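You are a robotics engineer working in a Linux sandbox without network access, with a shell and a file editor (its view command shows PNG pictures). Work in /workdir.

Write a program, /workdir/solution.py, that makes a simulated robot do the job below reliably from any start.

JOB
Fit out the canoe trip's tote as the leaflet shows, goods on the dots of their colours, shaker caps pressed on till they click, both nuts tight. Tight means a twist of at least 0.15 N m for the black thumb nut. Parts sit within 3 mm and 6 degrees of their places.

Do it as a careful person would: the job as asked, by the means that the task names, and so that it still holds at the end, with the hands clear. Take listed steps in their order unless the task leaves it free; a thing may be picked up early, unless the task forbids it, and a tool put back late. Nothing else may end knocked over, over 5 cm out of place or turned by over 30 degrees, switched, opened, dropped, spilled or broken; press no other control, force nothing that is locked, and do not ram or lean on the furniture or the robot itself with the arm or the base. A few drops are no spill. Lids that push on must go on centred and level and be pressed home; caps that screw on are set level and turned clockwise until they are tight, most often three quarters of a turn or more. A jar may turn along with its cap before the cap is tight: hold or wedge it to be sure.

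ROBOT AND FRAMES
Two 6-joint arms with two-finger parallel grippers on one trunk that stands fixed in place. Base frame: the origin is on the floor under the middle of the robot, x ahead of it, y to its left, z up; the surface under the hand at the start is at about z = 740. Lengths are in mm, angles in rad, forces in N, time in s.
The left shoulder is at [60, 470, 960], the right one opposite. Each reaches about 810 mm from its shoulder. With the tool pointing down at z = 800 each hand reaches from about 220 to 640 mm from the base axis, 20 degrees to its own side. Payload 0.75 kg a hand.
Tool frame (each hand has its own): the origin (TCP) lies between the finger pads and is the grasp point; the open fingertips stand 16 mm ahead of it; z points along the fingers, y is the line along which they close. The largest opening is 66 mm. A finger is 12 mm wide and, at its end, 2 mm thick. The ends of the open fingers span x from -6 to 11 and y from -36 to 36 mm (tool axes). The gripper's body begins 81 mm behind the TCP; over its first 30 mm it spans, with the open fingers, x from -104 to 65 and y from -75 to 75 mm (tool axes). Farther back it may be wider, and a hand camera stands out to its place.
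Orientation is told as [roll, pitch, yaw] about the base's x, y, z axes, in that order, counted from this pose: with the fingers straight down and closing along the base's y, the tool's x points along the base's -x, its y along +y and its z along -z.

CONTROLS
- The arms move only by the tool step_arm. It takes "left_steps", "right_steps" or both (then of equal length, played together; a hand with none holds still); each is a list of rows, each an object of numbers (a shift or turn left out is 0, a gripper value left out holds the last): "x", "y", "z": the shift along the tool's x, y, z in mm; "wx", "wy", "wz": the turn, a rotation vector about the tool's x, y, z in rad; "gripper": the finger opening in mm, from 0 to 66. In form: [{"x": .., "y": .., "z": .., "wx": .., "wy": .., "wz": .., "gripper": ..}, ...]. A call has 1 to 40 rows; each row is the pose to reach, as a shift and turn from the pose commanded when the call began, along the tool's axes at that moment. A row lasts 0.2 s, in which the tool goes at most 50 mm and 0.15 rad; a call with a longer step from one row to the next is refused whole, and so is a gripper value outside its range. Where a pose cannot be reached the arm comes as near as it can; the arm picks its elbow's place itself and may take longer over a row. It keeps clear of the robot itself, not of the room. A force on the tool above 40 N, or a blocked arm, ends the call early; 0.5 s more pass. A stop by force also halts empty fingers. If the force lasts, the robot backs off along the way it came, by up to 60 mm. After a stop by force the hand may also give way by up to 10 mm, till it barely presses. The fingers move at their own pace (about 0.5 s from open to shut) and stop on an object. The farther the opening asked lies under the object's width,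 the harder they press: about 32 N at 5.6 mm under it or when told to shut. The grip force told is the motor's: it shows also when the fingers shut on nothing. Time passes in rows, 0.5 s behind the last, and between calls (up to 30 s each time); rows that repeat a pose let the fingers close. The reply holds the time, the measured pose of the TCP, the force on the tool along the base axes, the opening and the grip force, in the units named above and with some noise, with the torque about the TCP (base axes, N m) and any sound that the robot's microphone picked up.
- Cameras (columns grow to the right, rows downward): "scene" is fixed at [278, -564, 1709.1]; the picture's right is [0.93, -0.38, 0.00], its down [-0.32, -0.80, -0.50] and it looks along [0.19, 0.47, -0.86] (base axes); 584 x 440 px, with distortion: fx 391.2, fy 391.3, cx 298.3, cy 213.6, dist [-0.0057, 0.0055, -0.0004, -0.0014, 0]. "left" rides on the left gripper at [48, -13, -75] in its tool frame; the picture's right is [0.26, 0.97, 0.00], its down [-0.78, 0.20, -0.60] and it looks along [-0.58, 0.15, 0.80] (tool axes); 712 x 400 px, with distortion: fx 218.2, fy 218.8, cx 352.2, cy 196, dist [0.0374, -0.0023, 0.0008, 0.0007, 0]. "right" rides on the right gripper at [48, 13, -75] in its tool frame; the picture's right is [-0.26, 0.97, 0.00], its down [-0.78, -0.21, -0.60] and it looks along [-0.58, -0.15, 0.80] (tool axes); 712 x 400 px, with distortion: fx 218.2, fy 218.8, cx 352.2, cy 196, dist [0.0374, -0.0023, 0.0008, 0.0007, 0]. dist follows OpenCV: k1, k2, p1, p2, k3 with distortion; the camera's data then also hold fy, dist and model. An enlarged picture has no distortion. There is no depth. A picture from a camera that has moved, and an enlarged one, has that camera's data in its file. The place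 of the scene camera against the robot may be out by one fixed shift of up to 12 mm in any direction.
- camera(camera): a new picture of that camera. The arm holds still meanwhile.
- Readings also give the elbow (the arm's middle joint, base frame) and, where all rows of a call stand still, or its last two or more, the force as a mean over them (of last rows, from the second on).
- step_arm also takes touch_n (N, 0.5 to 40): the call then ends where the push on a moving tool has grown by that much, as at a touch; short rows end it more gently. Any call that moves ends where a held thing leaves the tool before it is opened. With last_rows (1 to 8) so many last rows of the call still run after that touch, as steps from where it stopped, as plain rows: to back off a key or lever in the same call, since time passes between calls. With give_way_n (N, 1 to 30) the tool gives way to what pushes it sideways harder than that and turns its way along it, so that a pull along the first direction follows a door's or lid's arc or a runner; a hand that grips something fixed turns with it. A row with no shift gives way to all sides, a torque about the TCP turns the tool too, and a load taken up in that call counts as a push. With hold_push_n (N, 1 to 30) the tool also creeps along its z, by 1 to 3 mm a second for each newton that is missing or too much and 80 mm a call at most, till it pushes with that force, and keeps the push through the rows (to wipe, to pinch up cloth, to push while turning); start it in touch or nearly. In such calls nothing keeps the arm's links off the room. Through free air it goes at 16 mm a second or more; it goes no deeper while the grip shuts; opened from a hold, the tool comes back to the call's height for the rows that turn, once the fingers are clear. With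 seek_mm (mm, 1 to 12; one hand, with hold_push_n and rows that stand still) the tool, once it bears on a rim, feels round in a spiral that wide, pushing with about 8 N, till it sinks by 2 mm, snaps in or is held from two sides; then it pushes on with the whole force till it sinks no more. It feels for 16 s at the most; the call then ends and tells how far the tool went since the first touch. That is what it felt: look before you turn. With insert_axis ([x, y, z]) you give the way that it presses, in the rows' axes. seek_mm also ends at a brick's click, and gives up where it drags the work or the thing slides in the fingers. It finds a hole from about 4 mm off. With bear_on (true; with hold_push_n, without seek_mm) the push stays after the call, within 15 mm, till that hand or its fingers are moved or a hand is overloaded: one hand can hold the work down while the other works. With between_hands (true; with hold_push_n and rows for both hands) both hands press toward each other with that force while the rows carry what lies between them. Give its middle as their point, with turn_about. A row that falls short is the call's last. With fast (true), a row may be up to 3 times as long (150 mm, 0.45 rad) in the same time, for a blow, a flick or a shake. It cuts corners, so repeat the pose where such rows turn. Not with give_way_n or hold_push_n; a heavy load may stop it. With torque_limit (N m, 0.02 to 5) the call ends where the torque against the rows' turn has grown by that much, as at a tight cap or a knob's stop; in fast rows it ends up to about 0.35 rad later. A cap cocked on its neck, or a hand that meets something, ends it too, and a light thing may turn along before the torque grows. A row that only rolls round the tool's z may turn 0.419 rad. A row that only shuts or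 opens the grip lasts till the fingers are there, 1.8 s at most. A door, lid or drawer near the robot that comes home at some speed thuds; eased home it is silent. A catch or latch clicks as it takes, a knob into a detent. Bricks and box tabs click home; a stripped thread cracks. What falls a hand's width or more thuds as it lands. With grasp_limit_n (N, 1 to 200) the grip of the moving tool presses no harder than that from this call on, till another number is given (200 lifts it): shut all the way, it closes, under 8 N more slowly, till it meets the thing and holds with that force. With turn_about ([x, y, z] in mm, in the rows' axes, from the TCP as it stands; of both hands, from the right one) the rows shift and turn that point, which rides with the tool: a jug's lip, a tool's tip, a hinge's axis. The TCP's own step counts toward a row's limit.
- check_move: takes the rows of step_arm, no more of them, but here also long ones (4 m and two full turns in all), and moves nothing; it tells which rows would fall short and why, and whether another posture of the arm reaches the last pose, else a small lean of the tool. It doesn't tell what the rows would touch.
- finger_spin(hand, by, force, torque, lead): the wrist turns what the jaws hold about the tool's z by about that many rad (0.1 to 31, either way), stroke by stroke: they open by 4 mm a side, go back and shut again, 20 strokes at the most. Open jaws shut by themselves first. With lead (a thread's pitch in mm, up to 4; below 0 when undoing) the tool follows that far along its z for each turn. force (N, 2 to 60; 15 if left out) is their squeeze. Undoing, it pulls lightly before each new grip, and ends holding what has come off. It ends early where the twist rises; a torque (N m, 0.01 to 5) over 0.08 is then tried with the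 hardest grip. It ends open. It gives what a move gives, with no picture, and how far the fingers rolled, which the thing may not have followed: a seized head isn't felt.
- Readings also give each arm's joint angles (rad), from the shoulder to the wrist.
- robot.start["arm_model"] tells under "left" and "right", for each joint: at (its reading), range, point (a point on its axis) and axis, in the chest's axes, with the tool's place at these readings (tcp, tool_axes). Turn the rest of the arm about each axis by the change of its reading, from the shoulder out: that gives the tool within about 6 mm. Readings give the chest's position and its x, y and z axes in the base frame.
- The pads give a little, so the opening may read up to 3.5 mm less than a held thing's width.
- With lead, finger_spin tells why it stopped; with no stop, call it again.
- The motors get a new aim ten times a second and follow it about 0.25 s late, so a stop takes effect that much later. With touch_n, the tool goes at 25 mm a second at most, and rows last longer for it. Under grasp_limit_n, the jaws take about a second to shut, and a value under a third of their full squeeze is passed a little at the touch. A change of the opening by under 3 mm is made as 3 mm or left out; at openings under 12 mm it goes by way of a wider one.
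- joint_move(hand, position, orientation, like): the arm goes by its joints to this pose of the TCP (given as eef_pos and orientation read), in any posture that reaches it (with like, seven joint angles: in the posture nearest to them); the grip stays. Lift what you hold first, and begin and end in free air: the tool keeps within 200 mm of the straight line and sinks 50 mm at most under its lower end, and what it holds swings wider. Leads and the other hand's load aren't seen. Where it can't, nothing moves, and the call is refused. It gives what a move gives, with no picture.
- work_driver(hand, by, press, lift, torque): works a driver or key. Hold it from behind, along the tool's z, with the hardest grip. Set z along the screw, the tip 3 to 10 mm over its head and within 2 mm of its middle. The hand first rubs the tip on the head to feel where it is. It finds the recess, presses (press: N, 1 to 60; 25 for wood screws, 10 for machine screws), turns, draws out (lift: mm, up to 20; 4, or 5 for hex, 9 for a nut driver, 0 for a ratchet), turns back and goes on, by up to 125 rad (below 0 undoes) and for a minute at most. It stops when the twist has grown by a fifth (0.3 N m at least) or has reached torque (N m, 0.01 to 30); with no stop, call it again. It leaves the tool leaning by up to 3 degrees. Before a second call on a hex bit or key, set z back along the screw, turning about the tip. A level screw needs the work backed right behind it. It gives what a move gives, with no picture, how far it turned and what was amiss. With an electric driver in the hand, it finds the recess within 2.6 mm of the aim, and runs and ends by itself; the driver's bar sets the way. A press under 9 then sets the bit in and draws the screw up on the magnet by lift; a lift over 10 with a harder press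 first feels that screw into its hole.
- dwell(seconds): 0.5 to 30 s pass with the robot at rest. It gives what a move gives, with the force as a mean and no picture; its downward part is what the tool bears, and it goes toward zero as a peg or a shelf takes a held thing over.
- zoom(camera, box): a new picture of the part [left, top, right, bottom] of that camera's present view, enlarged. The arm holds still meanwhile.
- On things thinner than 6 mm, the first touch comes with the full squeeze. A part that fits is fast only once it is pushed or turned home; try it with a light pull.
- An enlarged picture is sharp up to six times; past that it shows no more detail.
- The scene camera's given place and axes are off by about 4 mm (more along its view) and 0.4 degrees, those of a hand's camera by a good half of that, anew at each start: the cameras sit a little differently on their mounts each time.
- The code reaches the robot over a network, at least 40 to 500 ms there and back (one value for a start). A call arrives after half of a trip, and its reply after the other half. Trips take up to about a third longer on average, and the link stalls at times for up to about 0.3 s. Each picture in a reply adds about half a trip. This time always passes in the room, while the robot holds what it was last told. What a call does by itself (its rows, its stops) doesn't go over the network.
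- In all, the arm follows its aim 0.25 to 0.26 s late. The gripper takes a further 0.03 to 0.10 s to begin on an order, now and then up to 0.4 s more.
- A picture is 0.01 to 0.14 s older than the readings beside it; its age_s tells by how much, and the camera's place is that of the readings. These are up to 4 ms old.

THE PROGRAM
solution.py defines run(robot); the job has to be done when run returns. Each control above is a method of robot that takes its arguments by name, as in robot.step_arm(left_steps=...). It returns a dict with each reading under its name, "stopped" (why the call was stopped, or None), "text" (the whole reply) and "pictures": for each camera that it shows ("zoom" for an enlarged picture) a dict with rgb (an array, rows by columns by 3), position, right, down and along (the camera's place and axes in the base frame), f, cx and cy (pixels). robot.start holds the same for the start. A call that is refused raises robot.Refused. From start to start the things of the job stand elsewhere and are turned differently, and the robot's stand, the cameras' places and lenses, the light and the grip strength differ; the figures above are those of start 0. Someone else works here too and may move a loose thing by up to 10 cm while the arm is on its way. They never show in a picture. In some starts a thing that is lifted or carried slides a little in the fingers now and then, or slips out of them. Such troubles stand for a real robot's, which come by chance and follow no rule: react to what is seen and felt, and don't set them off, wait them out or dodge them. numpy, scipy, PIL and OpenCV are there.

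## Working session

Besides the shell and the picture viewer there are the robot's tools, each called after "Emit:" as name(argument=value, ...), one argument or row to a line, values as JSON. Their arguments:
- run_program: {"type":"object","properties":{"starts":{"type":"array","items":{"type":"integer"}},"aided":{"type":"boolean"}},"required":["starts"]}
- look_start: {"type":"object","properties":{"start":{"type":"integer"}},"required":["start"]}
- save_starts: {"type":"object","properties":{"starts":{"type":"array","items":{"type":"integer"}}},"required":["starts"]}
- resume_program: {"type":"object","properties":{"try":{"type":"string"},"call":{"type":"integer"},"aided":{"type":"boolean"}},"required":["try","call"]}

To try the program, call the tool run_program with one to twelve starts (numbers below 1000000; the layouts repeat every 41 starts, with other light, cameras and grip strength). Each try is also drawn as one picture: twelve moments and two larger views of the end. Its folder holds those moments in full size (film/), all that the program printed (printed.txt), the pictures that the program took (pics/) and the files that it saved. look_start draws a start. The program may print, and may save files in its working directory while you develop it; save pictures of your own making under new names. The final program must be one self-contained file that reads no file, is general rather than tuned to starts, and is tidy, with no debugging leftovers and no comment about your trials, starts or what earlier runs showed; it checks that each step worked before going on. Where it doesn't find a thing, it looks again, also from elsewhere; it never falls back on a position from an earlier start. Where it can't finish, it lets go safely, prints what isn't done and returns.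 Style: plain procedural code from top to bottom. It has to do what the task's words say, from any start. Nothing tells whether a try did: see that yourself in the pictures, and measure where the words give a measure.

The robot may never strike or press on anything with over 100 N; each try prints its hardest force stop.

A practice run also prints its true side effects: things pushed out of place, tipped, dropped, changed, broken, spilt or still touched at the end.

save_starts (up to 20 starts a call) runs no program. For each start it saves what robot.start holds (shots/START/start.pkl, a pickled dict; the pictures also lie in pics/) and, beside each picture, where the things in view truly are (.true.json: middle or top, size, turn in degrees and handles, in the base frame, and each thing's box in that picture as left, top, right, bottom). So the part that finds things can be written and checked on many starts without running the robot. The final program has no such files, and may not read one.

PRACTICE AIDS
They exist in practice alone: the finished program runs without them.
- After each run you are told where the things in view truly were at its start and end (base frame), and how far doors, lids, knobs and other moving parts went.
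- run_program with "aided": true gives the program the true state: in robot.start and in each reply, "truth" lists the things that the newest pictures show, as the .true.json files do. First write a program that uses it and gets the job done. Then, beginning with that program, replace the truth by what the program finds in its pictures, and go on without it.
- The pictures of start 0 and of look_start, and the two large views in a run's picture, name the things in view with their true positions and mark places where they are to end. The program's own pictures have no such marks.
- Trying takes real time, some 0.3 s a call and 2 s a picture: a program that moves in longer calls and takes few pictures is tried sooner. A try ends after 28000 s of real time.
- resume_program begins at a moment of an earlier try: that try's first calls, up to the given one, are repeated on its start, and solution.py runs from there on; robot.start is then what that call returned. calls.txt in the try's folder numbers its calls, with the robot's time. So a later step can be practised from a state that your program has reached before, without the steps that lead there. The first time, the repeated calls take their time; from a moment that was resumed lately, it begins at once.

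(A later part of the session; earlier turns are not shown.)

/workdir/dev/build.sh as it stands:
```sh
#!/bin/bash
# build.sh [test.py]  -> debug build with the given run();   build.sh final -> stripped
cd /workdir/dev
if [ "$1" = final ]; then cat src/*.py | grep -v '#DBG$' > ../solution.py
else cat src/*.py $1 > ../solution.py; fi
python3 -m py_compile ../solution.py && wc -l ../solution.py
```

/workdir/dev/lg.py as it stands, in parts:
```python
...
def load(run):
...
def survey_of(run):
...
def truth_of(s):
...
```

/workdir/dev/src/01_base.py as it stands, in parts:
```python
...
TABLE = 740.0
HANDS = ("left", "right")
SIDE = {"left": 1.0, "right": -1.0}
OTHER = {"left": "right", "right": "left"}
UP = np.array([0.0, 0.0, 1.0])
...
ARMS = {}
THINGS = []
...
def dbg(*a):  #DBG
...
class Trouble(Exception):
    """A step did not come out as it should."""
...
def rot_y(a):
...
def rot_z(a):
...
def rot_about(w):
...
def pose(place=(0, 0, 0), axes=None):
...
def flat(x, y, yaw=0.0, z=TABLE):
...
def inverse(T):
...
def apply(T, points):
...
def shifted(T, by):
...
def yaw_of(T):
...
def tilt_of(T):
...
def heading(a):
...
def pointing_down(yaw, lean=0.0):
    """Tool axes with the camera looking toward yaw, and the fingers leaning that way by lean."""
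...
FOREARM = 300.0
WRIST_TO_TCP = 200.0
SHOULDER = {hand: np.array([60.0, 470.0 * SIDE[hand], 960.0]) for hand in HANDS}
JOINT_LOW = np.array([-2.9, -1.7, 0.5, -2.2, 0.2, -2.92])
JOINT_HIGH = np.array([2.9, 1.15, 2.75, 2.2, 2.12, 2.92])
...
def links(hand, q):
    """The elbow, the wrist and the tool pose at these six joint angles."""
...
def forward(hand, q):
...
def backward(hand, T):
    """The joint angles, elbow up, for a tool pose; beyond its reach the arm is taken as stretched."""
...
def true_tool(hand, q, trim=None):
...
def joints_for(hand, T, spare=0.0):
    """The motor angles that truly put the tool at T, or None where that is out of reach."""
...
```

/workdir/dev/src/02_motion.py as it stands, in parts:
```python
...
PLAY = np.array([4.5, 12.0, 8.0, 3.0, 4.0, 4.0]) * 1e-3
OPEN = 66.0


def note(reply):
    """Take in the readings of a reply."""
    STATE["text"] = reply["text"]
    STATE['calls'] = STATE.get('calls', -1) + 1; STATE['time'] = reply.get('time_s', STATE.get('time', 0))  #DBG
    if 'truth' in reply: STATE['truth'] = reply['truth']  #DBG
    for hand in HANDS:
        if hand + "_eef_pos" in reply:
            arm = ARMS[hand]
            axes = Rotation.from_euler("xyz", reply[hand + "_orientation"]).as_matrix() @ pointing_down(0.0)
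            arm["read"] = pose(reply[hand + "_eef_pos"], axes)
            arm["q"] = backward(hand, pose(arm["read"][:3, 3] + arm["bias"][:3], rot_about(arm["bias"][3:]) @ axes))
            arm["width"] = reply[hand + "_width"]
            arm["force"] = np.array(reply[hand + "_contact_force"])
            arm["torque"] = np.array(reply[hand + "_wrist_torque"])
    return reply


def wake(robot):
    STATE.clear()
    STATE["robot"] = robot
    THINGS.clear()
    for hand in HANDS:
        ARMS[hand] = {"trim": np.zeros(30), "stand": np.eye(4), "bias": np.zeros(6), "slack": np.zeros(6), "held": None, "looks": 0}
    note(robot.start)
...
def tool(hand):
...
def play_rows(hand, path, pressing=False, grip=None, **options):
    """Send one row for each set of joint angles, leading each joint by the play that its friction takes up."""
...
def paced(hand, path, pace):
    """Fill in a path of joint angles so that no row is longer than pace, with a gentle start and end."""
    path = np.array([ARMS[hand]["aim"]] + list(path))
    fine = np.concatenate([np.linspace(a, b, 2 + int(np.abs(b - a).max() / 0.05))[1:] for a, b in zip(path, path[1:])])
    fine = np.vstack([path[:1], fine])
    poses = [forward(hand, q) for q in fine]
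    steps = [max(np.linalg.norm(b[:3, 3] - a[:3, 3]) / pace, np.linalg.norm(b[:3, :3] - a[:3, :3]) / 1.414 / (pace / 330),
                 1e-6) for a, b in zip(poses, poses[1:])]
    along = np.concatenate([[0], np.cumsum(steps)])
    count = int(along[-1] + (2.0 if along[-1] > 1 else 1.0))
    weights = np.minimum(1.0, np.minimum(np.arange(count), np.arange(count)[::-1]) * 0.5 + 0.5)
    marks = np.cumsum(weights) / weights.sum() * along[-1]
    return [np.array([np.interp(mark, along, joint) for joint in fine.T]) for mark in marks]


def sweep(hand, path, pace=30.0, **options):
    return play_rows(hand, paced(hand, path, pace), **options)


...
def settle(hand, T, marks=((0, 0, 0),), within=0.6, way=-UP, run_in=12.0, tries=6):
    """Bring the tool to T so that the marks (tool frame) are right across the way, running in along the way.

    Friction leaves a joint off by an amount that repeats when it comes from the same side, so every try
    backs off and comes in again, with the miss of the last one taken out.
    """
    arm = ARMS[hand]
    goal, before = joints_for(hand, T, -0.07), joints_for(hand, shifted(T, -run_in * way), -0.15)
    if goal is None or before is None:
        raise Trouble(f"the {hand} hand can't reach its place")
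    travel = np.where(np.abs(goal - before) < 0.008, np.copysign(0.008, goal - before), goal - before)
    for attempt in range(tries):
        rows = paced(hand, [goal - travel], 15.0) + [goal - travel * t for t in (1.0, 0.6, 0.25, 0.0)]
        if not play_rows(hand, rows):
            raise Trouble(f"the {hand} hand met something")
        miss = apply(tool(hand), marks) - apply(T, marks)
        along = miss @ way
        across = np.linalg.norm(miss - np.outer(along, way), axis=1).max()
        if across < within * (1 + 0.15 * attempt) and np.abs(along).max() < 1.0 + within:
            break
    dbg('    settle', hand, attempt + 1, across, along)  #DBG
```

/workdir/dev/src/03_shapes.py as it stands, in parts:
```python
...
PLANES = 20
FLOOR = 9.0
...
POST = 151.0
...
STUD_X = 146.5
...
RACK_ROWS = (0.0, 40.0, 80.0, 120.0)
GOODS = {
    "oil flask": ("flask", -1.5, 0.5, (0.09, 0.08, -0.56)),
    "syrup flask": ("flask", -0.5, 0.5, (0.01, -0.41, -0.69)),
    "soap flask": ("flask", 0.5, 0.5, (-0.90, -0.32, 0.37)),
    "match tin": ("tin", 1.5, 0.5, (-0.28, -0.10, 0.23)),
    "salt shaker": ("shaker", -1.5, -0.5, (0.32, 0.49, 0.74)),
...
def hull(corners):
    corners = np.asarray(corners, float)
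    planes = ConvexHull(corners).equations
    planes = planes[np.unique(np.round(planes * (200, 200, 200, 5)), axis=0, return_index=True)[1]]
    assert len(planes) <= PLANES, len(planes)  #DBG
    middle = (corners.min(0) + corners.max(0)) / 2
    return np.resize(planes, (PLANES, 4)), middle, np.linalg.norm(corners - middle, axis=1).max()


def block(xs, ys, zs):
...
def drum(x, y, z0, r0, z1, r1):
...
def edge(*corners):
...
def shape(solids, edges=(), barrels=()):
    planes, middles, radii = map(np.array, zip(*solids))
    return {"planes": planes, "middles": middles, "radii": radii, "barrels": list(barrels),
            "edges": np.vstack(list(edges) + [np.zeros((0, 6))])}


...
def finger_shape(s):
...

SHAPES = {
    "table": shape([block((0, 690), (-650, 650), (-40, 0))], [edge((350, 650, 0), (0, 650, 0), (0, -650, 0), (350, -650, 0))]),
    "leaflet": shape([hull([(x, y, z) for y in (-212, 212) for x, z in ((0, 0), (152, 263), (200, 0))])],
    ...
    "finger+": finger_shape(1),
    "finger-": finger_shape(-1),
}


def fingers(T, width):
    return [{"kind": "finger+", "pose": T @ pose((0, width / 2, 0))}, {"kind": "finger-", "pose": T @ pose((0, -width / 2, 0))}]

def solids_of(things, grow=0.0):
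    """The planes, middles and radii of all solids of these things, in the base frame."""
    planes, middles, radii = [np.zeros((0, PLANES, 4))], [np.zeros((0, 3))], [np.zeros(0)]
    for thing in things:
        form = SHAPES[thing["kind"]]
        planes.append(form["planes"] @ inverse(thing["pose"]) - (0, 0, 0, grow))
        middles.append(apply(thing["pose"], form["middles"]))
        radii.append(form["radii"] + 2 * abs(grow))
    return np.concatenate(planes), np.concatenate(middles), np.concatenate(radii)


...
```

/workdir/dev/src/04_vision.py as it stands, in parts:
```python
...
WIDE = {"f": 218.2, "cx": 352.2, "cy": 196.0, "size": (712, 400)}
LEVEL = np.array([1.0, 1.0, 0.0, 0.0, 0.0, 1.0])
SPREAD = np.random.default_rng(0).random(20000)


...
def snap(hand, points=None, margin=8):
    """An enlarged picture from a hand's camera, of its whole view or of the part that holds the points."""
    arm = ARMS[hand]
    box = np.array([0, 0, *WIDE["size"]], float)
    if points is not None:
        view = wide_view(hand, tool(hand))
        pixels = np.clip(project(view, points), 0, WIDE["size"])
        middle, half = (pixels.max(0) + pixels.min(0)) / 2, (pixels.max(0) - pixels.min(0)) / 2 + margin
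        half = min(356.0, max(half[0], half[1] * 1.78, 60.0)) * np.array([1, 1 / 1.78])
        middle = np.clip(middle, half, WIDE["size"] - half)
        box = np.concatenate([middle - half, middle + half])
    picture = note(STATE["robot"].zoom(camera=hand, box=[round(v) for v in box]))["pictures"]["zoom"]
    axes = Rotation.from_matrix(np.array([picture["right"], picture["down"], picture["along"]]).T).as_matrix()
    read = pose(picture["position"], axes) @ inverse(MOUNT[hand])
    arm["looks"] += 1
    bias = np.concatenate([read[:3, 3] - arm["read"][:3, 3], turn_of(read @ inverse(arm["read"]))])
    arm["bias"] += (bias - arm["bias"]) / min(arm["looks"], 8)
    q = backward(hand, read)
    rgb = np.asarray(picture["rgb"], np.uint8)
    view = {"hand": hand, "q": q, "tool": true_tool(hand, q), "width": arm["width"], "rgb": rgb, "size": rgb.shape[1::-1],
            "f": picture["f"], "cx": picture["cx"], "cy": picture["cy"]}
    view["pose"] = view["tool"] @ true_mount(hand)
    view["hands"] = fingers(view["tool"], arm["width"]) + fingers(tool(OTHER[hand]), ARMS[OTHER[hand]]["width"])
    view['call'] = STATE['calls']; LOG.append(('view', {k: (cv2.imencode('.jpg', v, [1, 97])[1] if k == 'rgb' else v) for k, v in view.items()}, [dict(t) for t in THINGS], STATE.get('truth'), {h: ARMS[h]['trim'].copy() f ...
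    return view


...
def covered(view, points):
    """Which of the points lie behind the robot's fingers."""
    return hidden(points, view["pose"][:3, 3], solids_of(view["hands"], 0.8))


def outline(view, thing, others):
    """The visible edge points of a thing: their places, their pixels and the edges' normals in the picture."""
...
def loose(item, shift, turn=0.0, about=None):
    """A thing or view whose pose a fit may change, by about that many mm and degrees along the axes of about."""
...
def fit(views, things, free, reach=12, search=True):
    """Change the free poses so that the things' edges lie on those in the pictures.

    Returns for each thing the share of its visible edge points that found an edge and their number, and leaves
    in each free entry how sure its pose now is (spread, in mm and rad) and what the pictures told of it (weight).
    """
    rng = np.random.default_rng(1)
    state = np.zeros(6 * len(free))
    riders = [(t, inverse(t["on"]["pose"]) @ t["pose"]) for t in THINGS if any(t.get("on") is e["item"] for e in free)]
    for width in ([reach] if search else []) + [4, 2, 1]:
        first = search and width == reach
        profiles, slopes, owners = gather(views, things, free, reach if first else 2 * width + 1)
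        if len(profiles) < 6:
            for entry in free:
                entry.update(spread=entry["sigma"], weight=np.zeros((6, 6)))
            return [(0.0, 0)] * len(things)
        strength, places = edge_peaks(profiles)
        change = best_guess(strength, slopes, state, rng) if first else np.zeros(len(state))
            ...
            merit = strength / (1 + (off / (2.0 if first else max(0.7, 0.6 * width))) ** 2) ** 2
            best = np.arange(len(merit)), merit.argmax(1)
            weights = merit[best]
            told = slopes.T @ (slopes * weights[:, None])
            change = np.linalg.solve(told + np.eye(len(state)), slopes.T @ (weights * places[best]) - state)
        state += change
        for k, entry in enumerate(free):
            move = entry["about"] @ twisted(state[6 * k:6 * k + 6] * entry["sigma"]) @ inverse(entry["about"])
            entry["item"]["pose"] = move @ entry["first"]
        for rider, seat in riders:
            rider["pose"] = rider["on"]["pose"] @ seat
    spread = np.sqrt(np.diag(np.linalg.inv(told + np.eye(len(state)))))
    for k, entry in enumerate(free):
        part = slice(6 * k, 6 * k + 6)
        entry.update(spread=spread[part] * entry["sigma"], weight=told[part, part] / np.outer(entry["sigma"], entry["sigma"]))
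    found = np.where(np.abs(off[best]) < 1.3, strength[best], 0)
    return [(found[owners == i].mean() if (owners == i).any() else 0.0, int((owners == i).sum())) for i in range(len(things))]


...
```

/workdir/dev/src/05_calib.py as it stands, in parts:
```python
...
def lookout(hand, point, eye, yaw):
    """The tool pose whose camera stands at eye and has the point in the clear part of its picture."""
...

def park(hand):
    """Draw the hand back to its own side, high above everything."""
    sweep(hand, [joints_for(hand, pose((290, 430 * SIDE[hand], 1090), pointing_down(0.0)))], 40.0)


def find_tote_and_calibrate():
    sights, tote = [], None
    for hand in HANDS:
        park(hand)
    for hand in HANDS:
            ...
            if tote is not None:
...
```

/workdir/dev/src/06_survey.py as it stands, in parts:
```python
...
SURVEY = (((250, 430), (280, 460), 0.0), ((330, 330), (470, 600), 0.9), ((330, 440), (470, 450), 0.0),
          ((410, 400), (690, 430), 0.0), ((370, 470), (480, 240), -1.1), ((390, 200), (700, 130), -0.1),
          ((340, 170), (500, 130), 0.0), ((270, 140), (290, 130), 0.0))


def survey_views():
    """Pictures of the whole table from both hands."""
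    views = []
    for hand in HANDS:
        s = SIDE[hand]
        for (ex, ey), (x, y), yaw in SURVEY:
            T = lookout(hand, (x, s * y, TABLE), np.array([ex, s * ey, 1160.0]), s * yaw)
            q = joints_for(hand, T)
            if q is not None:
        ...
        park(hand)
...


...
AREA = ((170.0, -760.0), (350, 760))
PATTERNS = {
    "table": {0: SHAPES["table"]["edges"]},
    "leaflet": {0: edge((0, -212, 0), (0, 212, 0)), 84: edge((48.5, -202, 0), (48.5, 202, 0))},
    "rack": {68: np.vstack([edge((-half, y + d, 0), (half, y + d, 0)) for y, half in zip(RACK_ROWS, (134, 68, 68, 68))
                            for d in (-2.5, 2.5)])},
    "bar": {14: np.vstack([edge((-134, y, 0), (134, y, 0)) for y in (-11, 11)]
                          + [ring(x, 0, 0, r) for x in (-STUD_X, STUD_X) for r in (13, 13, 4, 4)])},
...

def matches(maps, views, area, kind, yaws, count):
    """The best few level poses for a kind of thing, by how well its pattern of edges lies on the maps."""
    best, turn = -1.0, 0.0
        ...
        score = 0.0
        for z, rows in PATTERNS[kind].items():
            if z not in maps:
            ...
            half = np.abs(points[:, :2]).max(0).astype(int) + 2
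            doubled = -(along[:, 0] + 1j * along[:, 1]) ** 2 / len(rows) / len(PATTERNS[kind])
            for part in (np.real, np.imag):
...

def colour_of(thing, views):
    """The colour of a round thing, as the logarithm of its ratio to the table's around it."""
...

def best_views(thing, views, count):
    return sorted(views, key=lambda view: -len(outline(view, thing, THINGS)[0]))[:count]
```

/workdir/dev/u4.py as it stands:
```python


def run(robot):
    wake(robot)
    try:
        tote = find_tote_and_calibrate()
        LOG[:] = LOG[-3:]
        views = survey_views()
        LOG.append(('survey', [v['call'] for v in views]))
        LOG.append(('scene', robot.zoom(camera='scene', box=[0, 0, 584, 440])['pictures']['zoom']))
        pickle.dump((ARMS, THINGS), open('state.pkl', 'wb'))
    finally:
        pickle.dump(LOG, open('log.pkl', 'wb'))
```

```bash
cd /workdir/dev; python3 - <<'EOF'
import re
p='src/03_shapes.py'; s=open(p).read()
s=s.replace('''    return np.resize(planes, (PLANES, 4)), middle, np.linalg.norm(corners - middle, axis=1).max()
''','''    return np.resize(planes, (PLANES, 4)), middle, np.linalg.norm(corners - middle, axis=1).max(), corners
''')
s=s.replace('''    planes, middles, radii = map(np.array, zip(*solids))
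    return {"planes": planes, "middles": middles, "radii": radii, "barrels": list(barrels),
            "edges": np.vstack(list(edges) + [np.zeros((0, 6))])}
''','''    planes, middles, radii, corners = zip(*solids)
    return {"planes": np.array(planes), "middles": np.array(middles), "radii": np.array(radii), "corners": corners,
            "barrels": list(barrels), "edges": np.vstack(list(edges) + [np.zeros((0, 6))])}
''')
s=s.replace('''SHAPES = {
''','''def palm_shape(s):
    return shape([block((-18, 18), (-75, 75), (-96, -70)), block((38, 65), (-26 * s, 0), (-90, -66)),
                  block((-104, -55), (-21, 21), (-137, -96)), block((-55, 60), (-21, 21), (-130, -96)),
                  drum(0, 0, -230, 45, -130, 45)])


SHAPES = {
''')
s=s.replace('''    "finger-": finger_shape(-1),
''','''    "finger-": finger_shape(-1),
    "left palm": palm_shape(1),
    "right palm": palm_shape(-1),
    "limb": shape([drum(0, 0, -40, 45, FOREARM, 35)]),
''')
s=s.replace('''def solids_of(''','''def arm_parts(hand, q, width):
    """The fingers, the palm and the two limbs of an arm, as things."""
    T = true_tool(hand, q)
    joints = [SHOULDER[hand], links(hand, q)[0], apply(T, (0, 0, -WRIST_TO_TCP))]
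    parts = fingers(T, width) + [{"kind": hand + " palm", "pose": T}]
    for start, (x, y, z) in zip(joints, np.diff(joints, axis=0)):
        parts.append({"kind": "limb", "pose": pose(start, rot_z(math.atan2(y, x)) @ rot_y(math.atan2(math.hypot(x, y), z)))})
    return parts


def other_arm(hand):
    return arm_parts(OTHER[hand], ARMS[OTHER[hand]]["q"], ARMS[OTHER[hand]]["width"])


def forget(thing):
    THINGS[:] = [known for known in THINGS if known is not thing]


def riders_of(thing):
    return [rider for rider in THINGS if rider.get("on") is thing]


def put(thing, T):
    """Give a thing a new pose; what stands on it goes along."""
    for rider in riders_of(thing):
        rider["pose"] = T @ inverse(thing["pose"]) @ rider["pose"]
    thing["pose"] = T


def solids_of(''')
open(p,'w').write(s)

p='src/04_vision.py'; s=open(p).read()
s=s.replace('''fingers(view["tool"], arm["width"]) + fingers(tool(OTHER[hand]), ARMS[OTHER[hand]]["width"])''','''fingers(view["tool"], arm["width"]) + other_arm(hand)''')
s=s.replace('''    q = backward(hand, read)
    rgb''','''    q = arm["q"] = backward(hand, read)
    carry_along(hand)
    rgb''')
s=s.replace('''    riders = [(t, inverse(t["on"]["pose"]) @ t["pose"]) for t in THINGS if any(t.get("on") is e["item"] for e in free)]
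''','')
s=s.replace('''            entry["item"]["pose"] = move @ entry["first"]
        for rider, seat in riders:
            rider["pose"] = rider["on"]["pose"] @ seat
''','''            put(entry["item"], move @ entry["first"])
''')
s=s.replace('''"""Which of the points lie behind the robot's fingers."""''','''"""Which of the points lie behind the robot's fingers or its other arm."""''')
open(p,'w').write(s)

p='src/02_motion.py'; s=open(p).read()
s=s.replace('''            arm["torque"] = np.array(reply[hand + "_wrist_torque"])
    return reply
''','''            arm["torque"] = np.array(reply[hand + "_wrist_torque"])
            carry_along(hand)
    return reply


def carry_along(hand):
    held = ARMS[hand]["held"]
    if held is not None:
        held["pose"] = tool(hand) @ held["in hand"]
''')
open(p,'w').write(s)

p='src/06_survey.py'; s=open(p).read()
i=s.index('def best_views')
s=s[:i]+'''def colour_miss(name, colour):
    miss = colour - COLOURS.get(name, colour)
    return np.linalg.norm(miss - 0.65 * miss.mean())


def has_room(thing):
    """Whether the thing, where it seems to be, is on the table and clear of all that is known."""
    points = skin_of(thing) * (0.8, 0.8, 0.8) + (0, 0, 1)
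    for table in [known for known in THINGS if known["kind"] == "table"]:
        x, y, _ = apply(inverse(table["pose"]) @ thing["pose"], (0, 0, 0))
        if x < (300 if thing["kind"] == "leaflet" else 5) or abs(y) > 645:
            return False
    others = [known for known in THINGS if known["kind"] != "table" and known is not thing and known.get("on") is not thing]
    return gap(apply(thing["pose"], points), solids_of(others)) > 0


def refine(thing, views):
    """Fit a thing that stands on the table to the pictures that show most of it; returns how well it fits."""
    group = [thing] + riders_of(thing)
    views = sorted(views, key=lambda view: -sum(len(outline(view, part, THINGS)[0]) for part in group))[:3]
    turn = 0.0 if thing["kind"] in ROUND else 0.7
    return fit(views, group, [loose(thing, (2, 2, 0.3), (0, 0, turn))], reach=8)


def search(wanted, views, area, maps, yaws):
    """Look for things of one kind, and add those that are found to the known things; returns the others."""
    kind, found = wanted[0]["kind"], []
    for score, T in matches(maps, views, area, pattern_of(wanted[0]), yaws, len(wanted) + 12):
        trial = {"kind": kind, "pose": T}
        if score > 0.36 and len(found) < len(wanted) + 2 and has_room(trial):
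            colour = colour_of(trial, views) if kind in ROUND else np.zeros(3)
            found.append((T, [score - 0.6 * max(0.0, colour_miss(thing["name"], colour) - 0.15) for thing in wanted]))
    scores = np.array([row for _, row in found]).reshape(-1, len(wanted))
    dbg('    search', kind, scores.max(1, initial=0))  #DBG
    for row, column in zip(*linear_sum_assignment(scores, maximize=True)):
        if scores[row, column] > 0.36:
            put(wanted[column], found[row][0])
            THINGS.append(wanted[column])
            refine(wanted[column], views)
    return [thing for thing in wanted if not any(thing is known for known in THINGS)]


def new_thing(name, kind=None):
    return {"kind": kind or name, "name": name, "pose": flat(0, 0)}


def named(name):
    return [thing for thing in THINGS if thing["name"] == name]


def survey():
    """Find everything on the table."""
    rack = new_thing("rack")
    for y in RACK_ROWS:
        THINGS.append(dict(new_thing("short divider" if y else "long divider"), on=rack, pose=flat(0, y, z=TABLE + 8)))
    missing = [new_thing("table"), new_thing("leaflet"), rack, new_thing("bar")]
    missing += [new_thing(name, kind) for name, (kind, *_) in GOODS.items()]
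    missing += [new_thing(name) for name in ["cap"] * 4 + ["nut"] * 2]
    views = []
    for attempt in range(3):
        views, maps = views + survey_views(attempt), {}
        for kind, (most, step) in YAWS.items():
            wanted = [thing for thing in missing if thing["kind"] == kind]
            if wanted:
                left = search(wanted, views, AREA, maps, np.radians(np.arange(-most, most + step / 2, step)))
                missing = [thing for thing in missing if thing["kind"] != kind] + left
        if not missing:
            return
    raise Trouble("not found: " + ", ".join(thing["name"] for thing in missing))


'''
s=s.replace('''def matches(maps, views, area, kind, yaws, count):
    """The best few level poses for a kind of thing, by how well its pattern of edges lies on the maps."""''','''def pattern_of(thing):
    if thing["kind"] != "rack":
        return PATTERNS[thing["kind"]]
    seats = [(inverse(thing["pose"]) @ rider["pose"], PATTERNS[rider["kind"]][60]) for rider in riders_of(thing)]
    return {68: np.vstack([rows + (*seat[:2, 3], 0, 0, 0, 0) for seat, rows in seats])}


def matches(maps, views, area, pattern, yaws, count):
    """The best few level poses for a thing, by how well its pattern of edges lies on the maps."""''')
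s=s.replace('for z, rows in PATTERNS[kind].items():','for z, rows in pattern.items():').replace('/ len(PATTERNS[kind])','/ len(pattern)')
s=s.replace('''    "rack": {68: np.vstack([edge((-half, y + d, 0), (half, y + d, 0)) for y, half in zip(RACK_ROWS, (134, 68, 68, 68))
                            for d in (-2.5, 2.5)])},
''','''    "tote": {52: np.vstack([edge((-x, -y, 0), (x, -y, 0), (x, y, 0), (-x, y, 0), (-x, -y, 0)) for x, y in ((139.5, 73.5), (129.5, 63.5))])},
    "long divider": {60: np.vstack([edge((-134, y, 0), (134, y, 0)) for y in (-2.5, 2.5)])},
    "short divider": {60: np.vstack([edge((-68, y, 0), (68, y, 0)) for y in (-2.5, 2.5)])},
''')
s=s.replace('''PATTERNS = {''','''ROUND = ("flask", "shaker", "tin", "cap", "nut")
YAWS = {"table": (2, 0.25), "leaflet": (20, 1), "rack": (6, 1), "bar": (90, 1.5), **{kind: (0, 1) for kind in ROUND}}
COLOURS = {
    "oil flask": (0.17, 0.02, -0.80), "syrup flask": (0.11, -0.39, -0.92), "soap flask": (-0.63, -0.31, -0.02),
    "match tin": (-0.34, -0.34, -0.35), "salt shaker": (0.04, 0.01, -0.02), "pepper shaker": (-0.96, -0.99, -1.0),
    "cinnamon shaker": (-0.28, -0.71, -1.02), "chili shaker": (-0.15, -0.94, -1.02),
    "cap": (-0.70, -0.20, -0.52), "nut": (-0.75, -0.78, -0.75),
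}
PATTERNS = {''')
s=s.replace('''def survey_views():
    """Pictures of the whole table from both hands."""
    views = []
    for hand in HANDS:
        s = SIDE[hand]
        for (ex, ey), (x, y), yaw in SURVEY:
            T = lookout(hand, (x, s * y, TABLE), np.array([ex, s * ey, 1160.0]), s * yaw)''','''def survey_views(attempt):
    """Pictures of the whole table from both hands; each attempt looks from other places."""
    views = []
    for hand in HANDS:
        s = SIDE[hand]
        for (ex, ey), (x, y), yaw in SURVEY:
            eye = np.array([ex, s * ey, 1160.0]) + 60 * min(attempt, 1) * heading(s * (2.1 * attempt - 0.5))
            T = lookout(hand, (x, s * y, TABLE), eye, s * yaw)''')
s=s.replace('''((340, 170), (500, 130), 0.0), ((270, 140), (290, 130), 0.0))''','''((340, 170), (500, 130), 0.0), ((330, 130), (390, -20), -0.9), ((260, 240), (390, 220), 0.0), ((270, 140), (290, 130), 0.0))''')
open(p,'w').write(s)
EOF
git mv 2>/dev/null; mv src/04_vision.py src/05_vision.py.tmp; mv src/05_calib.py src/06_calib.py.tmp; mv src/06_survey.py src/07_survey.py; mv src/05_vision.py.tmp src/05_vision.py; mv src/06_calib.py.tmp src/06_calib.py
cat > src/04_travel.py <<'EOF'
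# ---------------------------------------------------------------- keeping clear

FAR = 30.0


def skin(corners, step):
    """Points about step apart on a convex solid, its corners and edges first."""
    count = int(2 * np.ptp(corners, axis=0).max() / step) + 1
    shares = np.array([(i, j, count - i - j) for i in range(count + 1) for j in range(count + 1 - i)]) / count
    shares = shares[np.argsort(-(shares == 0).sum(1), kind="stable")]
    points = np.einsum("sk,fkj->sfj", shares, corners[ConvexHull(corners).simplices]).reshape(-1, 3)
    return points[np.unique(np.floor(points / step), axis=0, return_index=True)[1]]


def skin_of(thing):
    form = SHAPES[thing["kind"]]
    if "skin" not in form:
        form["skin"] = np.vstack([skin(corners, max(6.0, radius / 7 if radius > 150 else min(11.0, radius / 7)))
                                  for corners, radius in zip(form["corners"], form["radii"])])
    return form["skin"]


def gap(points, solids):
    """How far the points stay from the solids, up to FAR."""
    planes, low, high = solids[0], points.min(0), points.max(0)
    nearest = planes[..., :3] @ ((low + high) / 2) + planes[..., 3] - np.abs(planes[..., :3]) @ ((high - low) / 2)
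    planes = planes[nearest.max(1, initial=-FAR) < FAR].transpose(1, 0, 2).reshape(-1, 4).astype(np.float32)
    depths = planes[:, :3] @ points.T.astype(np.float32) + planes[:, 3:]
    return float(depths.reshape(PLANES, -1).max(0).min(initial=FAR))


def room_for(parts, solids):
    return min(gap(apply(part["pose"], skin_of(part)), solids) for part in parts)


def obstacles(hand, *but):
    """The solids that this hand has to keep clear of."""
    but += (ARMS[hand]["held"],)
    things = solids_of([thing for thing in THINGS if not any(thing is one for one in but)])
    return tuple(np.concatenate(pair) for pair in zip(things, solids_of(other_arm(hand), 8.0)))


def moving_parts(hand, q):
    parts, held = arm_parts(hand, q, ARMS[hand]["width"]), ARMS[hand]["held"]
    if held is not None:
        parts.append({"kind": held["kind"], "pose": parts[2]["pose"] @ held["in hand"]})
    return parts[:3] + parts[4:]


def leg(hand, a, b):
    """Joint angles along the line from a to b, with the wrist turned so that a held thing stays upright."""
    count, held = 1 + int(np.abs((b - a) * (600, 600, 450, 250, 250, 150)).max() / 12), ARMS[hand]["held"]
    path = list(np.linspace(a, b, count + 1))
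    if held is not None:
        ups = [forward(hand, q)[:3, :3] @ held["in hand"][:3, 2] for q in path]
        for i in range(1, count):
            T, up = forward(hand, path[i]), ups[0] + (ups[-1] - ups[0]) * i / count
            axes = rot_about(np.cross(ups[i], up)) @ T[:3, :3]
            path[i] = backward(hand, pose(T[:3, 3] + WRIST_TO_TCP * (axes[:, 2] - T[:3, 2]), axes))
    return path


def leg_is_clear(hand, path, solids, ends):
    """Whether the arm can follow the path with room to spare; near the ends it need have no more room than there."""
    path = np.array(path)
    if (path < JOINT_LOW - 0.1).any() or (path > JOINT_HIGH + 0.1).any() or np.abs(np.diff(path, axis=0)).max() > 0.4:
        return False
    for q in path[np.argsort(SPREAD[:len(path)])]:
        parts = moving_parts(hand, q)
        wanted = min([14.0] + [room - 1.5 + 0.1 * np.linalg.norm(parts[2]["pose"][:3, 3] - place) for place, room in ends])
        if room_for(parts, solids) < wanted:
            return False
    return True


def raised(hand, q, rise):
    """Joint angles for the tool that much higher, leaning and drawn in as far as the arm's reach asks."""
    T = true_tool(hand, q)
    out = heading(math.atan2(*(T[:3, 3] - SHOULDER[hand])[1::-1]))
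    for k in range(30):
        axes = rot_about(np.cross(out, UP) * min(0.035 * k, 0.28)) @ T[:3, :3]
        higher = joints_for(hand, pose(T[:3, 3] + rise * UP - 15 * max(0, k - 8) * out, axes), -0.05)
        if higher is not None and np.abs(higher - q).max() < 1.5:
            return higher
    return None


def route(hand, start, goal):
    """The legs of a clear way between two postures, as low as it can be; None if there is none."""
    solids, known, rng = obstacles(hand), {}, np.random.default_rng(3)
    ends = [(true_tool(hand, q)[:3, 3], room_for(moving_parts(hand, q), solids)) for q in (start, goal)]

    def legs_through(*stops):
        stops = [start] + [q for q in stops if q is not None] + [goal]
        for a, b in zip(stops, stops[1:]):
            key = a.tobytes() + b.tobytes()
            if key not in known:
                path = leg(hand, a, b)
                known[key] = path if leg_is_clear(hand, path, solids, ends) else None
            if known[key] is None:
                return None
        return [known[a.tobytes() + b.tobytes()] for a, b in zip(stops, stops[1:])]

    rises = (0, 25, 55, 90, 130, 180, 240)
    above = [[raised(hand, q, rise) if rise else None for rise in rises] for q in (start, goal)]
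    for i, j in sorted(np.ndindex(len(rises), len(rises)), key=sum):
        legs = legs_through(above[0][i], above[1][j])
        if legs:
            return legs
    for _ in range(150):
        a, b = (side[rng.integers(5)] for side in above)
        middle = raised(hand, (start + goal) / 2 + rng.normal(size=6) * (0.3, 0.15, 0.3, 0, 0, 0.5), rng.uniform(40, 220))
        held = ARMS[hand]["held"]
        if middle is not None and (held is None or tilt_of(true_tool(hand, middle) @ held["in hand"]) < 0.45):
            legs = legs_through(a, middle, b)
            if legs:
                return legs
    return None


def travel(hand, goal):
    """Take the hand to a posture by a clear way, parking the other one first if it is in that way."""
    legs = route(hand, ARMS[hand]["aim"], goal)
    if legs is None and not is_parked(OTHER[hand]) and ARMS[OTHER[hand]]["held"] is None:
        park(OTHER[hand])
        legs = route(hand, ARMS[hand]["aim"], goal)
    if legs is None:
        raise Trouble(f"the {hand} hand finds no clear way")
    pace = 40.0 if ARMS[hand]["held"] is None else 25.0
    if not play_rows(hand, [q for path in legs for q in paced(hand, path, pace) + [path[-1]]]):
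        raise Trouble(f"the {hand} hand was stopped on its way")


def parking(hand):
    return joints_for(hand, pose((290, 430 * SIDE[hand], 1090), pointing_down(0.0)))


def is_parked(hand):
    return np.abs(ARMS[hand]["q"] - parking(hand)).max() < 0.15


def park(hand):
    """Draw the hand back to its own side, high above everything."""
    if not is_parked(hand):
        legs = route(hand, ARMS[hand]["aim"], parking(hand))
        if legs is None or not play_rows(hand, [q for path in legs for q in paced(hand, path, 40.0) + [path[-1]]]):
            raise Trouble(f"the {hand} hand can't draw back")


EOF
python3 - <<'EOF'
p='/workdir/dev/src/02_motion.py'; s=open(p).read()
s=s.replace('''    path = np.array([ARMS[hand]["aim"]] + list(path))
    fine =''','''    path = np.array(path)
    fine =''')
s=s.replace('return play_rows(hand, paced(hand, path, pace), **options)','return play_rows(hand, paced(hand, [ARMS[hand]["aim"], *path], pace), **options)')
s=s.replace('rows = paced(hand, [goal - travel], 15.0) +','rows = paced(hand, [arm["aim"], goal - travel], 15.0) +')
s=s.replace('goal - travel','goal - run').replace('    travel = np.where','    run = np.where')
s=s.replace('''OPEN = 66.0
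''','''OPEN = 66.0
SPREAD = np.random.default_rng(0).random(20000)
''')
open(p,'w').write(s)
p='/workdir/dev/src/05_vision.py'; s=open(p).read()
s=s.replace('SPREAD = np.random.default_rng(0).random(20000)\n','').replace('LEVEL = np.array([1.0, 1.0, 0.0, 0.0, 0.0, 1.0])\n','')
open(p,'w').write(s)
p='/workdir/dev/src/06_calib.py'; s=open(p).read()
i=s.index('def park'); j=s.index('def find_tote_and')
s=s[:i]+s[j:]
open(p,'w').write(s)
EOF
cat > sv3.py <<'EOF'
from lg import *
import time
for s in map(int,sys.argv[1:]):
    L,vs=survey_of(f'014_start{s}'); tr=truth_of(s); t0=time.time()
    S.survey_views=lambda a: vs if a==0 else []
    S.dbg=lambda *a:None
    try: survey()
    except Trouble as e: print(e)
    out=[]
    for t in THINGS:
        c=[u for u in tr if t['name'].split()[0] in u['name'].split() and (t['name']!='cap' or True)]
        if c:
            d=min((np.array(u['centre'][:2])-t['pose'][:2,3] for u in c),key=np.linalg.norm); out.append(f"{t['name'][:4]}:{np.linalg.norm(d):.0f}")
        else: out.append(f"{t['name'][:4]}@{t['pose'][0,3]:.0f},{t['pose'][1,3]:.0f},{np.degrees(yaw_of(t['pose'])):.0f}")
    print(s,round(time.time()-t0),' '.join(out))
    arms,_=pickle.load(open(f'/workdir/runs/014_start{s}/state.pkl','rb'))
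    pickle.dump((arms,list(THINGS)),open(f'/workdir/runs/014_start{s}/state2.pkl','wb'))
EOF
./build.sh "ulib.py u4.py"; python3 -W ignore sv3.py 0 1 2 3 4 5 6 7 8 9
```

```text
1314 ../solution.py
not found: table
0 10 tote:6 long:5 shor:5 shor:5 shor:5 leaf@714,-24,-0 rack@470,215,-1 bar:4 soap:11 syru:10 oil :10 chil:9 salt:9 cinn:13 pepp:10 matc:12 cap:131 cap:7 cap:9 cap:360 nut@564,134,-0 nut@353,455,-0
not found: table
1 10 tote:3 long:3 shor:4 shor:4 shor:4 leaf@709,8,1 rack@473,218,-0 bar:2 oil :2 soap:3 syru:4 salt:4 chil:3 cinn:3 pepp:4 matc:4 cap:2 cap:3 cap:205 cap:175 nut@421,499,-0 nut@320,328,-0
not found: table
2 9 tote:8 long:7 shor:7 shor:7 shor:7 leaf@684,140,0 rack@426,268,-0 bar:7 oil :7 soap:8 syru:8 chil:8 pepp:7 salt:8 cinn:8 matc:8 cap:211 cap:8 cap:9 cap:340 nut@385,527,-0 nut@261,284,0
not found: table
3 9 tote:2 long:2 shor:2 shor:2 shor:2 leaf@790,-12,-0 rack@520,218,-0 bar:2 oil :2 soap:3 syru:2 chil:3 salt:2 pepp:2 cinn:3 matc:3 cap:200 cap:3 cap:108 cap:3 nut@383,275,-0 nut@654,342,0
not found: table
4 9 tote:2 long:3 shor:3 shor:3 shor:4 leaf@667,92,0 rack@417,272,0 bar:3 soap:1 syru:1 oil :1 salt:1 chil:1 pepp:3 cinn:1 matc:2 cap:1 cap:161 cap:1 cap:311 nut@579,474,-0 nut@295,379,0
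not found: table
5 9 tote:5 long:4 shor:3 shor:3 shor:3 leaf@651,96,12 rack@416,269,-0 bar:6 syru:6 oil :7 soap:6 chil:6 salt:6 cinn:6 pepp:5 matc:5 cap:371 cap:6 cap:7 cap:90 nut@535,229,0 nut@256,530,-0
not found: table
6 9 tote:9 long:9 shor:10 shor:10 shor:11 leaf@790,-50,3 rack@527,264,-1 bar:6 oil :6 soap:8 syru:9 chil:4 salt:6 pepp:6 cinn:8 matc:9 cap:5 cap:101 cap:124 cap:4 nut@374,401,-0 nut@702,355,-0
not found: table
7 9 tote:3 long:4 shor:5 shor:5 shor:5 leaf@669,-8,-3 rack@416,271,0 bar:3 syru:2 oil :1 soap:2 chil:3 salt:1 cinn:3 pepp:4 matc:2 cap:167 cap:1 cap:1 cap:96 nut@523,415,-0 nut@310,380,-0
not found: table
8 9 tote:3 long:4 shor:4 shor:4 shor:4 leaf@729,-16,-2 rack@469,216,0 bar:5 oil :4 soap:4 syru:4 salt:4 chil:4 cinn:5 pepp:4 matc:4 cap:97 cap:5 cap:5 cap:90 nut@673,144,0 nut@362,388,-0
not found: table
9 10 tote:7 long:6 shor:6 shor:6 shor:6 leaf@721,-18,-5 rack@474,174,0 bar:7 soap:8 oil :9 syru:9 cinn:7 salt:8 chil:7 pepp:8 matc:8 cap:160 cap:131 cap:7 cap:8 nut@534,401,-0 nut@460,366,0
```

```bash
cd /workdir/dev; python3 - <<'EOF'
p='/workdir/dev/src/07_survey.py'; s=open(p).read()
s=s.replace('''len(found) < len(wanted) + 2 and has_room(trial):''','''len(found) < len(wanted) + 2 and (kind == "table" or has_room(trial)):''')
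s=s.replace('''    for table in [known for known in THINGS if known["kind"] == "table"]:
''','''    for table in named("table"):
''')
open(p,'w').write(s)
EOF
cat > src/08_plan.py <<'EOF'
# ---------------------------------------------------------------- choosing grips

# For each kind: the places along it and the heights at which the fingers may pinch it, its width there, and its top.
HOLDS = {
    "long divider": ((-46, -33, -20, 20, 33, 46), (42,), 5.0, 60.0),
    "short divider": ((-44, -36, -28, -21, 21, 28, 36, 44), (42, 49), 5.0, 60.0),
    "bar": ((-50, -25, 0, 25, 50), (9.5,), 22.4, 16.0),
    "flask": ((0,), (66, 76), 48.6, 114.0),
    "tin": ((0,), (66, 76), 46.6, 95.0),
    "shaker": ((0,), (60, 67), 47.8, 84.0),
    "cap": ((0,), (9,), 47.6, 14.0),
    "nut": ((0,), (8.5,), 27.3, 12.0),
}
LEANS = np.radians([0, 6, 12, 18, 24, 30, 36, 42, 48, 54, 60, 66])


def grip_at(x, z, lean, aside=1.5):
    """The tool's pose in a thing's frame when the ends of the fingers pinch the point (x, 0, z)."""
    return pose((x, 0, z), pointing_down(0.0, lean)) @ pose((-aside, 0, -10))


def grips_of(kind):
    """The ways to hold a kind of thing, with their costs, the best first."""
    places, heights, _, _ = HOLDS[kind]
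    grips = []
    for lean in np.unique(np.concatenate([LEANS, -LEANS])):
        for x in places:
            for z in heights:
                low = max(z, 2.0 + 6.5 * math.cos(lean) + 7 * abs(math.sin(lean)))
                grips.append(((lean / 0.6) ** 2 + (x / 90) ** 2 + (z - heights[0]) / 100, lean,
                              grip_at(x, low, lean, 0.0 if kind == "nut" else 1.5)))
    return sorted(grips, key=lambda grip: grip[0])


def site(thing, P, opening, rise, most_lean=1.2):
    """A place where a thing is taken or left: the fingers open that much, and go straight up and down by rise."""
    but = [known for known in THINGS if known is not thing]
    return {"thing": thing, "pose": P, "opening": min(OPEN, HOLDS[thing["kind"]][2] + opening), "rise": rise,
            "most lean": most_lean, "stances": {}, "solids": solids_of(but),
            "finger solids": solids_of([known for known in but if known["kind"] != "table"])}


def room_at(place, hand, q):
    parts = arm_parts(hand, q, place["opening"])
    room = room_for(parts[2:3], place["solids"])
    return room if room < 0 else min(room, room_for(parts[:2], place["finger solids"]) + 2.5)


def stances(place, hand, lean, grip):
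    """The turns of the thing about its upright at which this hand can work at the place with this grip, and their costs."""
    key = hand, grip.tobytes()
    if key not in place["stances"]:
        found = place["stances"][key] = []
        turns = np.arange(0, 360, 10 if place["thing"]["kind"] in ROUND else 180) if abs(lean) <= place["most lean"] else ()
        for turn in np.radians(turns):
            P = place["pose"] @ pose(axes=rot_z(turn))
            T = P @ grip
            if np.linalg.norm(apply(T, (0, 0, -WRIST_TO_TCP)) - SHOULDER[hand]) > 620:
                continue
            q, top = joints_for(hand, T, 0.08), joints_for(hand, shifted(T, place["rise"] * UP), 0.02)
            room = -1 if q is None or top is None or np.abs(q - top).max() > 0.9 else room_at(place, hand, q)
            if room > 4.5:
                cost = 0.08 * max(0.0, 11 - room) + 0.02 * q[5] ** 2 + 0.03 * q[3] ** 2 + 2 * max(0.0, 0.62 - top[2])
                found.append({"cost": cost, "pose": P, "q": q})
    return place["stances"][key]


def best_carry(source, target, limit=9.0):
    """The best hand, grip and stances for carrying a thing from one place to another; None if there is none."""
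    best = None
    for cost, lean, grip in grips_of(source["thing"]["kind"]):
        for hand in HANDS:
            if cost < limit and stances(source, hand, lean, grip):
                for b in stances(target, hand, lean, grip):
                    for a in stances(source, hand, lean, grip):
                        total = cost + a["cost"] + b["cost"] + 0.03 * (a["q"][5] - b["q"][5]) ** 2
                        if total < limit:
                            limit, best = total, {"cost": total, "hand": hand, "grip": grip, "lean": lean, "from": a, "to": b}
    return best


def source_of(thing):
    top = HOLDS[thing["kind"]][3]
    return site(thing, thing["pose"], 20.0 if thing["kind"] in ROUND else 12.0, max(30.0, top - HOLDS[thing["kind"]][1][0] + 22))


def free_spots(thing, avoid=()):
    """Poses on the table where the thing would stand well clear of all others."""
    table = named("table")[0]["pose"]
    solids = solids_of([known for known in THINGS if known is not thing and known["kind"] != "table"] + list(avoid))
    spots = [flat(*apply(table, (x, y, 0))[:2], yaw_of(thing["pose"])) for x in range(50, 500, 25) for y in range(-575, 576, 25)]
    return [P for P in spots if gap(apply(P, skin_of(thing)), solids) > 24]


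def beyond(hand, P):
    """How far a place lies outside the ring in which the hand works upright."""
    distance = np.linalg.norm((P[:3, 3] - SHOULDER[hand])[:2])
    return max(0.0, distance - 555, 330 - distance)


def next_carry(thing, target):
    """The next carry toward a place: right to it, or to a spot on the table from which the hands manage better."""
    source = source_of(thing)
    direct = best_carry(source, target)
    limit = 12.0 if direct is None else direct["cost"] - 0.8
    if limit > 0.2 and thing["kind"] in ROUND:
        first, second = best_carry(source, source), best_carry(target, target)
        if first is None or second is None:
            return None
        slack = beyond(first["hand"], source["pose"])
        spots = sorted(free_spots(thing), key=lambda P: 2 * beyond(second["hand"], P) + max(0.0, beyond(first["hand"], P) - slack)
                       + 0.1 * np.linalg.norm(P[:3, 3] - source["pose"][:3, 3]))
        tried = []
        for P in spots:
            if len(tried) >= (6 if direct else 14) or limit < 0.6 * first["cost"] + second["cost"] + 0.15:
                break
            if all(np.linalg.norm(P[:3, 3] - other[:3, 3]) > 45 for other in tried):
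                tried.append(P)
                spot = dict(source, pose=P, stances={})
                onward = best_carry(spot, target, limit - 0.6 * first["cost"])
                there = onward and best_carry(source, spot, (limit - onward["cost"]) / 0.6)
                if there:
                    limit, direct = 0.6 * there["cost"] + onward["cost"], dict(there, relay=True)
    return direct


EOF
cat > dry.py <<'EOF'
from lg import *
import time
def world(s):
    tr=truth_of(s); THINGS.clear()
    for h in HANDS:
        ARMS[h]={'trim':np.zeros(30),'stand':np.eye(4),'held':None,'width':66.}
        ARMS[h]['q']=ARMS[h]['aim']=parking(h)
    seen=[]
    for t in tr:
        n=t['name']; x,y,_=t['centre']; yaw=np.radians(t.get('yaw',0) or 0)
        if any(np.hypot(x-a,y-b)<10 for a,b in seen): continue
        seen.append((x,y))
        k={'plywood tote':'tote','carrying bar':'bar','shaker cap':'cap'}.get(n,n)
        if k in GOODS: THINGS.append({'kind':GOODS[k][0],'name':k,'pose':flat(x,y)})
        elif k in SHAPES: THINGS.append({'kind':k,'name':k,'pose':flat(x,y,yaw,TABLE+(8 if 'divider' in k else 0))})
    x,y=named('long divider')[0]['pose'][:2,3]
    THINGS.extend([{'kind':'rack','name':'rack','pose':flat(x,y)},{'kind':'table','name':'table','pose':flat(x-200,0)},{'kind':'leaflet','name':'leaflet','pose':flat(x+260,0)}])
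    if os.path.exists(f'/workdir/runs/014_start{s}/state2.pkl'):
        th=pickle.load(open(f'/workdir/runs/014_start{s}/state2.pkl','rb'))[1]
        THINGS[:]=[t for t in THINGS if t['kind'] not in('cap','leaflet')]+[t for t in th if t['kind'] in('cap','nut','leaflet')]
    else:
        rng=np.random.default_rng(s)
        for k,n,sg in(('cap',4,-1),('nut',2,1)):
            while len(named(k))<n:
                t=new_thing(k); sp=[P for P in free_spots(t) if 150<sg*P[1,3]<530 and P[0,3]<680 and min(np.linalg.norm(P[:2,3]-u['pose'][:2,3]) for u in THINGS)>80]
                t['pose']=sp[rng.integers(len(sp))]; THINGS.append(t)
def go(hand,q,tag):
    t0=time.time(); legs=route(hand,ARMS[hand]['aim'],q); ARMS[hand]['q']=ARMS[hand]['aim']=q
    return '' if legs and time.time()-t0<2 else f' [{tag} route {legs and len(legs)} {time.time()-t0:.1f}s]'
def carry(thing,mk):
    out=thing['name'][:5]+':'
    for k in range(3):
        t0=time.time(); tg=mk(); p=next_carry(thing,tg)
        if p is None:
            src=source_of(thing); out+=f" NONE(src {best_carry(src,src) is not None}, tgt {best_carry(tg,tg) is not None})"; thing['pose']=tg['pose']; break
        h=p['hand']; ARMS[OTHER[h]]['q']=ARMS[OTHER[h]]['aim']=parking(OTHER[h]); src=source_of(thing)
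        out+=f"{h[0].upper()}{np.degrees(p['lean']):.0f}({p['cost']:.1f})"+(f'[{time.time()-t0:.0f}s]' if time.time()-t0>5 else '')
        ARMS[h]['width']=src['opening']; out+=go(h,joints_for(h,shifted(p['from']['pose']@p['grip'],src['rise']*UP)),'pick')
        ARMS[h].update(held=thing,width=HOLDS[thing['kind']][2]); thing['in hand']=inverse(p['grip'])
        out+=go(h,joints_for(h,shifted(p['to']['pose']@p['grip'],(src if p.get('relay') else tg)['rise']*UP)),'carry')
        ARMS[h]['held']=None; thing['pose']=p['to']['pose']
        if not p.get('relay'): break
        out+='>'
    return out
if __name__=='__main__':
  for a in sys.argv[1:]:
    s,*tp=map(float,a.split(',')); world(int(s)); tote=named('tote')[0]; t0=time.time(); o=[]
    if tp: tote['pose']=flat(tp[0],tp[1],np.radians(tp[2]))
    on=lambda x,y,z,yaw=0: tote['pose']@flat(x,y,yaw,z)
    t=named('long divider')[0]; o.append(carry(t,lambda:site(t,on(0,0,FLOOR),7,50)))
    for t,x in zip(named('short divider'),sorted((-66,0,66),key=lambda x:on(x,0,0)[1,3])): o.append(carry(t,lambda:site(t,on(x,0,FLOOR,np.pi/2),7,68)))
    for row in(0.5,-0.5):
        for n,(k,c,r,_) in sorted(GOODS.items(),key=lambda e:abs(e[1][1])):
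            if r==row: t=named(n)[0]; o.append(carry(t,lambda:site(t,on(c*66,r*66,FLOOR),7,68)))
    for t,c in zip(named('cap'),(-.5,.5,-1.5,1.5)): o.append(carry(t,lambda:site(t,on(c*66,-33,FLOOR+76),7,25)))
    t=named('bar')[0]; o.append(carry(t,lambda:site(t,on(0,0,POST),10,35)))
    for t,x in zip(named('nut'),(-STUD_X,STUD_X)): o.append(carry(t,lambda:site(t,on(x,0,POST+16),10,25,0.0)))
    print(a,round(time.time()-t0),' '.join(o),flush=True)
EOF
./build.sh "ulib.py u4.py"; python3 -W ignore sv3.py 0 1 2 3 4 5 6 7 8 9 | cut -c1-120 > /tmp/o1 & python3 -W ignore dry.py 4 7 10 15 17; wait; head -4 /tmp/o1
```

```text
1440 ../solution.py
4 36 long :L-0(0.2) [carry route None 1.2s] short:L6(0.2) short:L-0(0.1) short:L-6(0.2) syrup:R30(1.1) soap :R18(0.4) oil f:R-0(0.0)>L36(1.2)>L-6(0.2) match:R18(0.5)>R6(0.4) peppe:L18(0.5) cinna:R18(0.6) salt :R-0(0.0)[8s]>L36(1.8)[6s] chili:R6(0.5) cap:R18(0.8) cap:R6(0.3) cap:R-0(0.0)>L18(0.7) cap:R-0(0.3) bar:L-0(0.0) nut:L-0(0.2) nut:L-0(0.0)>R-0(0.2)
7 31 long :L6(0.3) [carry route None 1.4s] short:L-6(0.4) short:L-0(0.1) short:L-6(0.2) syrup:R36(1.2) soap :R18(0.5) oil f:R-0(0.0)>L-24(0.9) match:R24(0.5)>R6(0.5) peppe:L6(0.3) cinna:L24(0.9) salt :R-0(0.0)>L24(1.1) chili:R6(0.5) cap:R24(0.9) cap:R6(0.4) cap:R-42(2.0) cap:R-0(0.3) bar:L-6(0.1) nut:L-0(0.2) nut:L6(0.1)>R-0(0.5)
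10 27 long :L-0(0.1) short:L6(0.2) short:L-0(0.1) short:L-6(0.2) syrup:R12(0.2) soap :R18(0.4) oil f:R-0(0.1) match:R42(1.7)>L-18(0.6) peppe:L6(0.4) cinna:R-42(2.0)>L18(0.7) salt :R-0(0.5) chili:R42(2.1)>L18(1.0) cap:R12(0.5) cap:R-24(1.1) cap:R6(0.4) cap:R18(0.3)>L-36(1.5) bar:L-0(0.3) nut:L6(0.0)>R-0(0.2) nut:L-0(0.2)
15 17 long :L6(0.3) [carry route None 1.8s] short:L6(0.2) short:L-0(0.1) short:L-6(0.2) syrup:R24(0.8) soap :R12(0.2) oil f:R6(0.0)>L-18(0.6) match:R-6(0.2) peppe:R30(1.1) cinna:R6(0.4) salt :R-0(0.0)>L18(0.8) chili:R6(0.5) cap:R18(0.7) cap:R-0(0.3) cap:R30(1.2) cap:R-0(0.3) bar: NONE(src False, tgt True) nut:L12(0.1)>L-0(0.2) nut:L12(0.1)>R-0(0.3)
17 10 long :L-0(0.4) [carry route None 0.9s] short:L6(0.2) short:L-0(0.1) short:L-6(0.2) syrup:L12(0.2) soap :R12(0.2) oil f:R24(0.5)>L36(1.8) match:R24(0.5)>R-0(0.2) peppe:R18(0.6) cinna:R6(0.4) salt :R30(1.5) chili:R6(0.5) cap:R18(0.6) cap:R-0(0.3) cap:R30(1.1) cap:R-0(0.3) bar:L-0(0.0) nut:L-0(0.2) nut:L6(0.1)>R-0(0.3)
0 11 tote:6 long:5 shor:5 shor:5 shor:5 tabl@257,-1,-1 leaf@714,-24,-0 rack@470,215,-1 bar:4 soap:11 syru:10 oil :10 chi
1 12 tote:3 long:3 shor:4 shor:4 shor:4 tabl@261,-0,-0 leaf@709,8,1 rack@473,218,-0 bar:2 oil :2 soap:3 syru:4 salt:4 ch
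2 11 tote:8 long:7 shor:7 shor:7 shor:7 tabl@217,47,0 leaf@684,140,0 rack@426,268,-0 bar:7 oil :7 soap:8 syru:8 chil:8 p
3 12 tote:2 long:2 shor:2 shor:2 shor:2 tabl@311,-1,-0 leaf@790,-12,-0 rack@520,218,-0 bar:2 oil :2 soap:2 syru:2 chil:2
```

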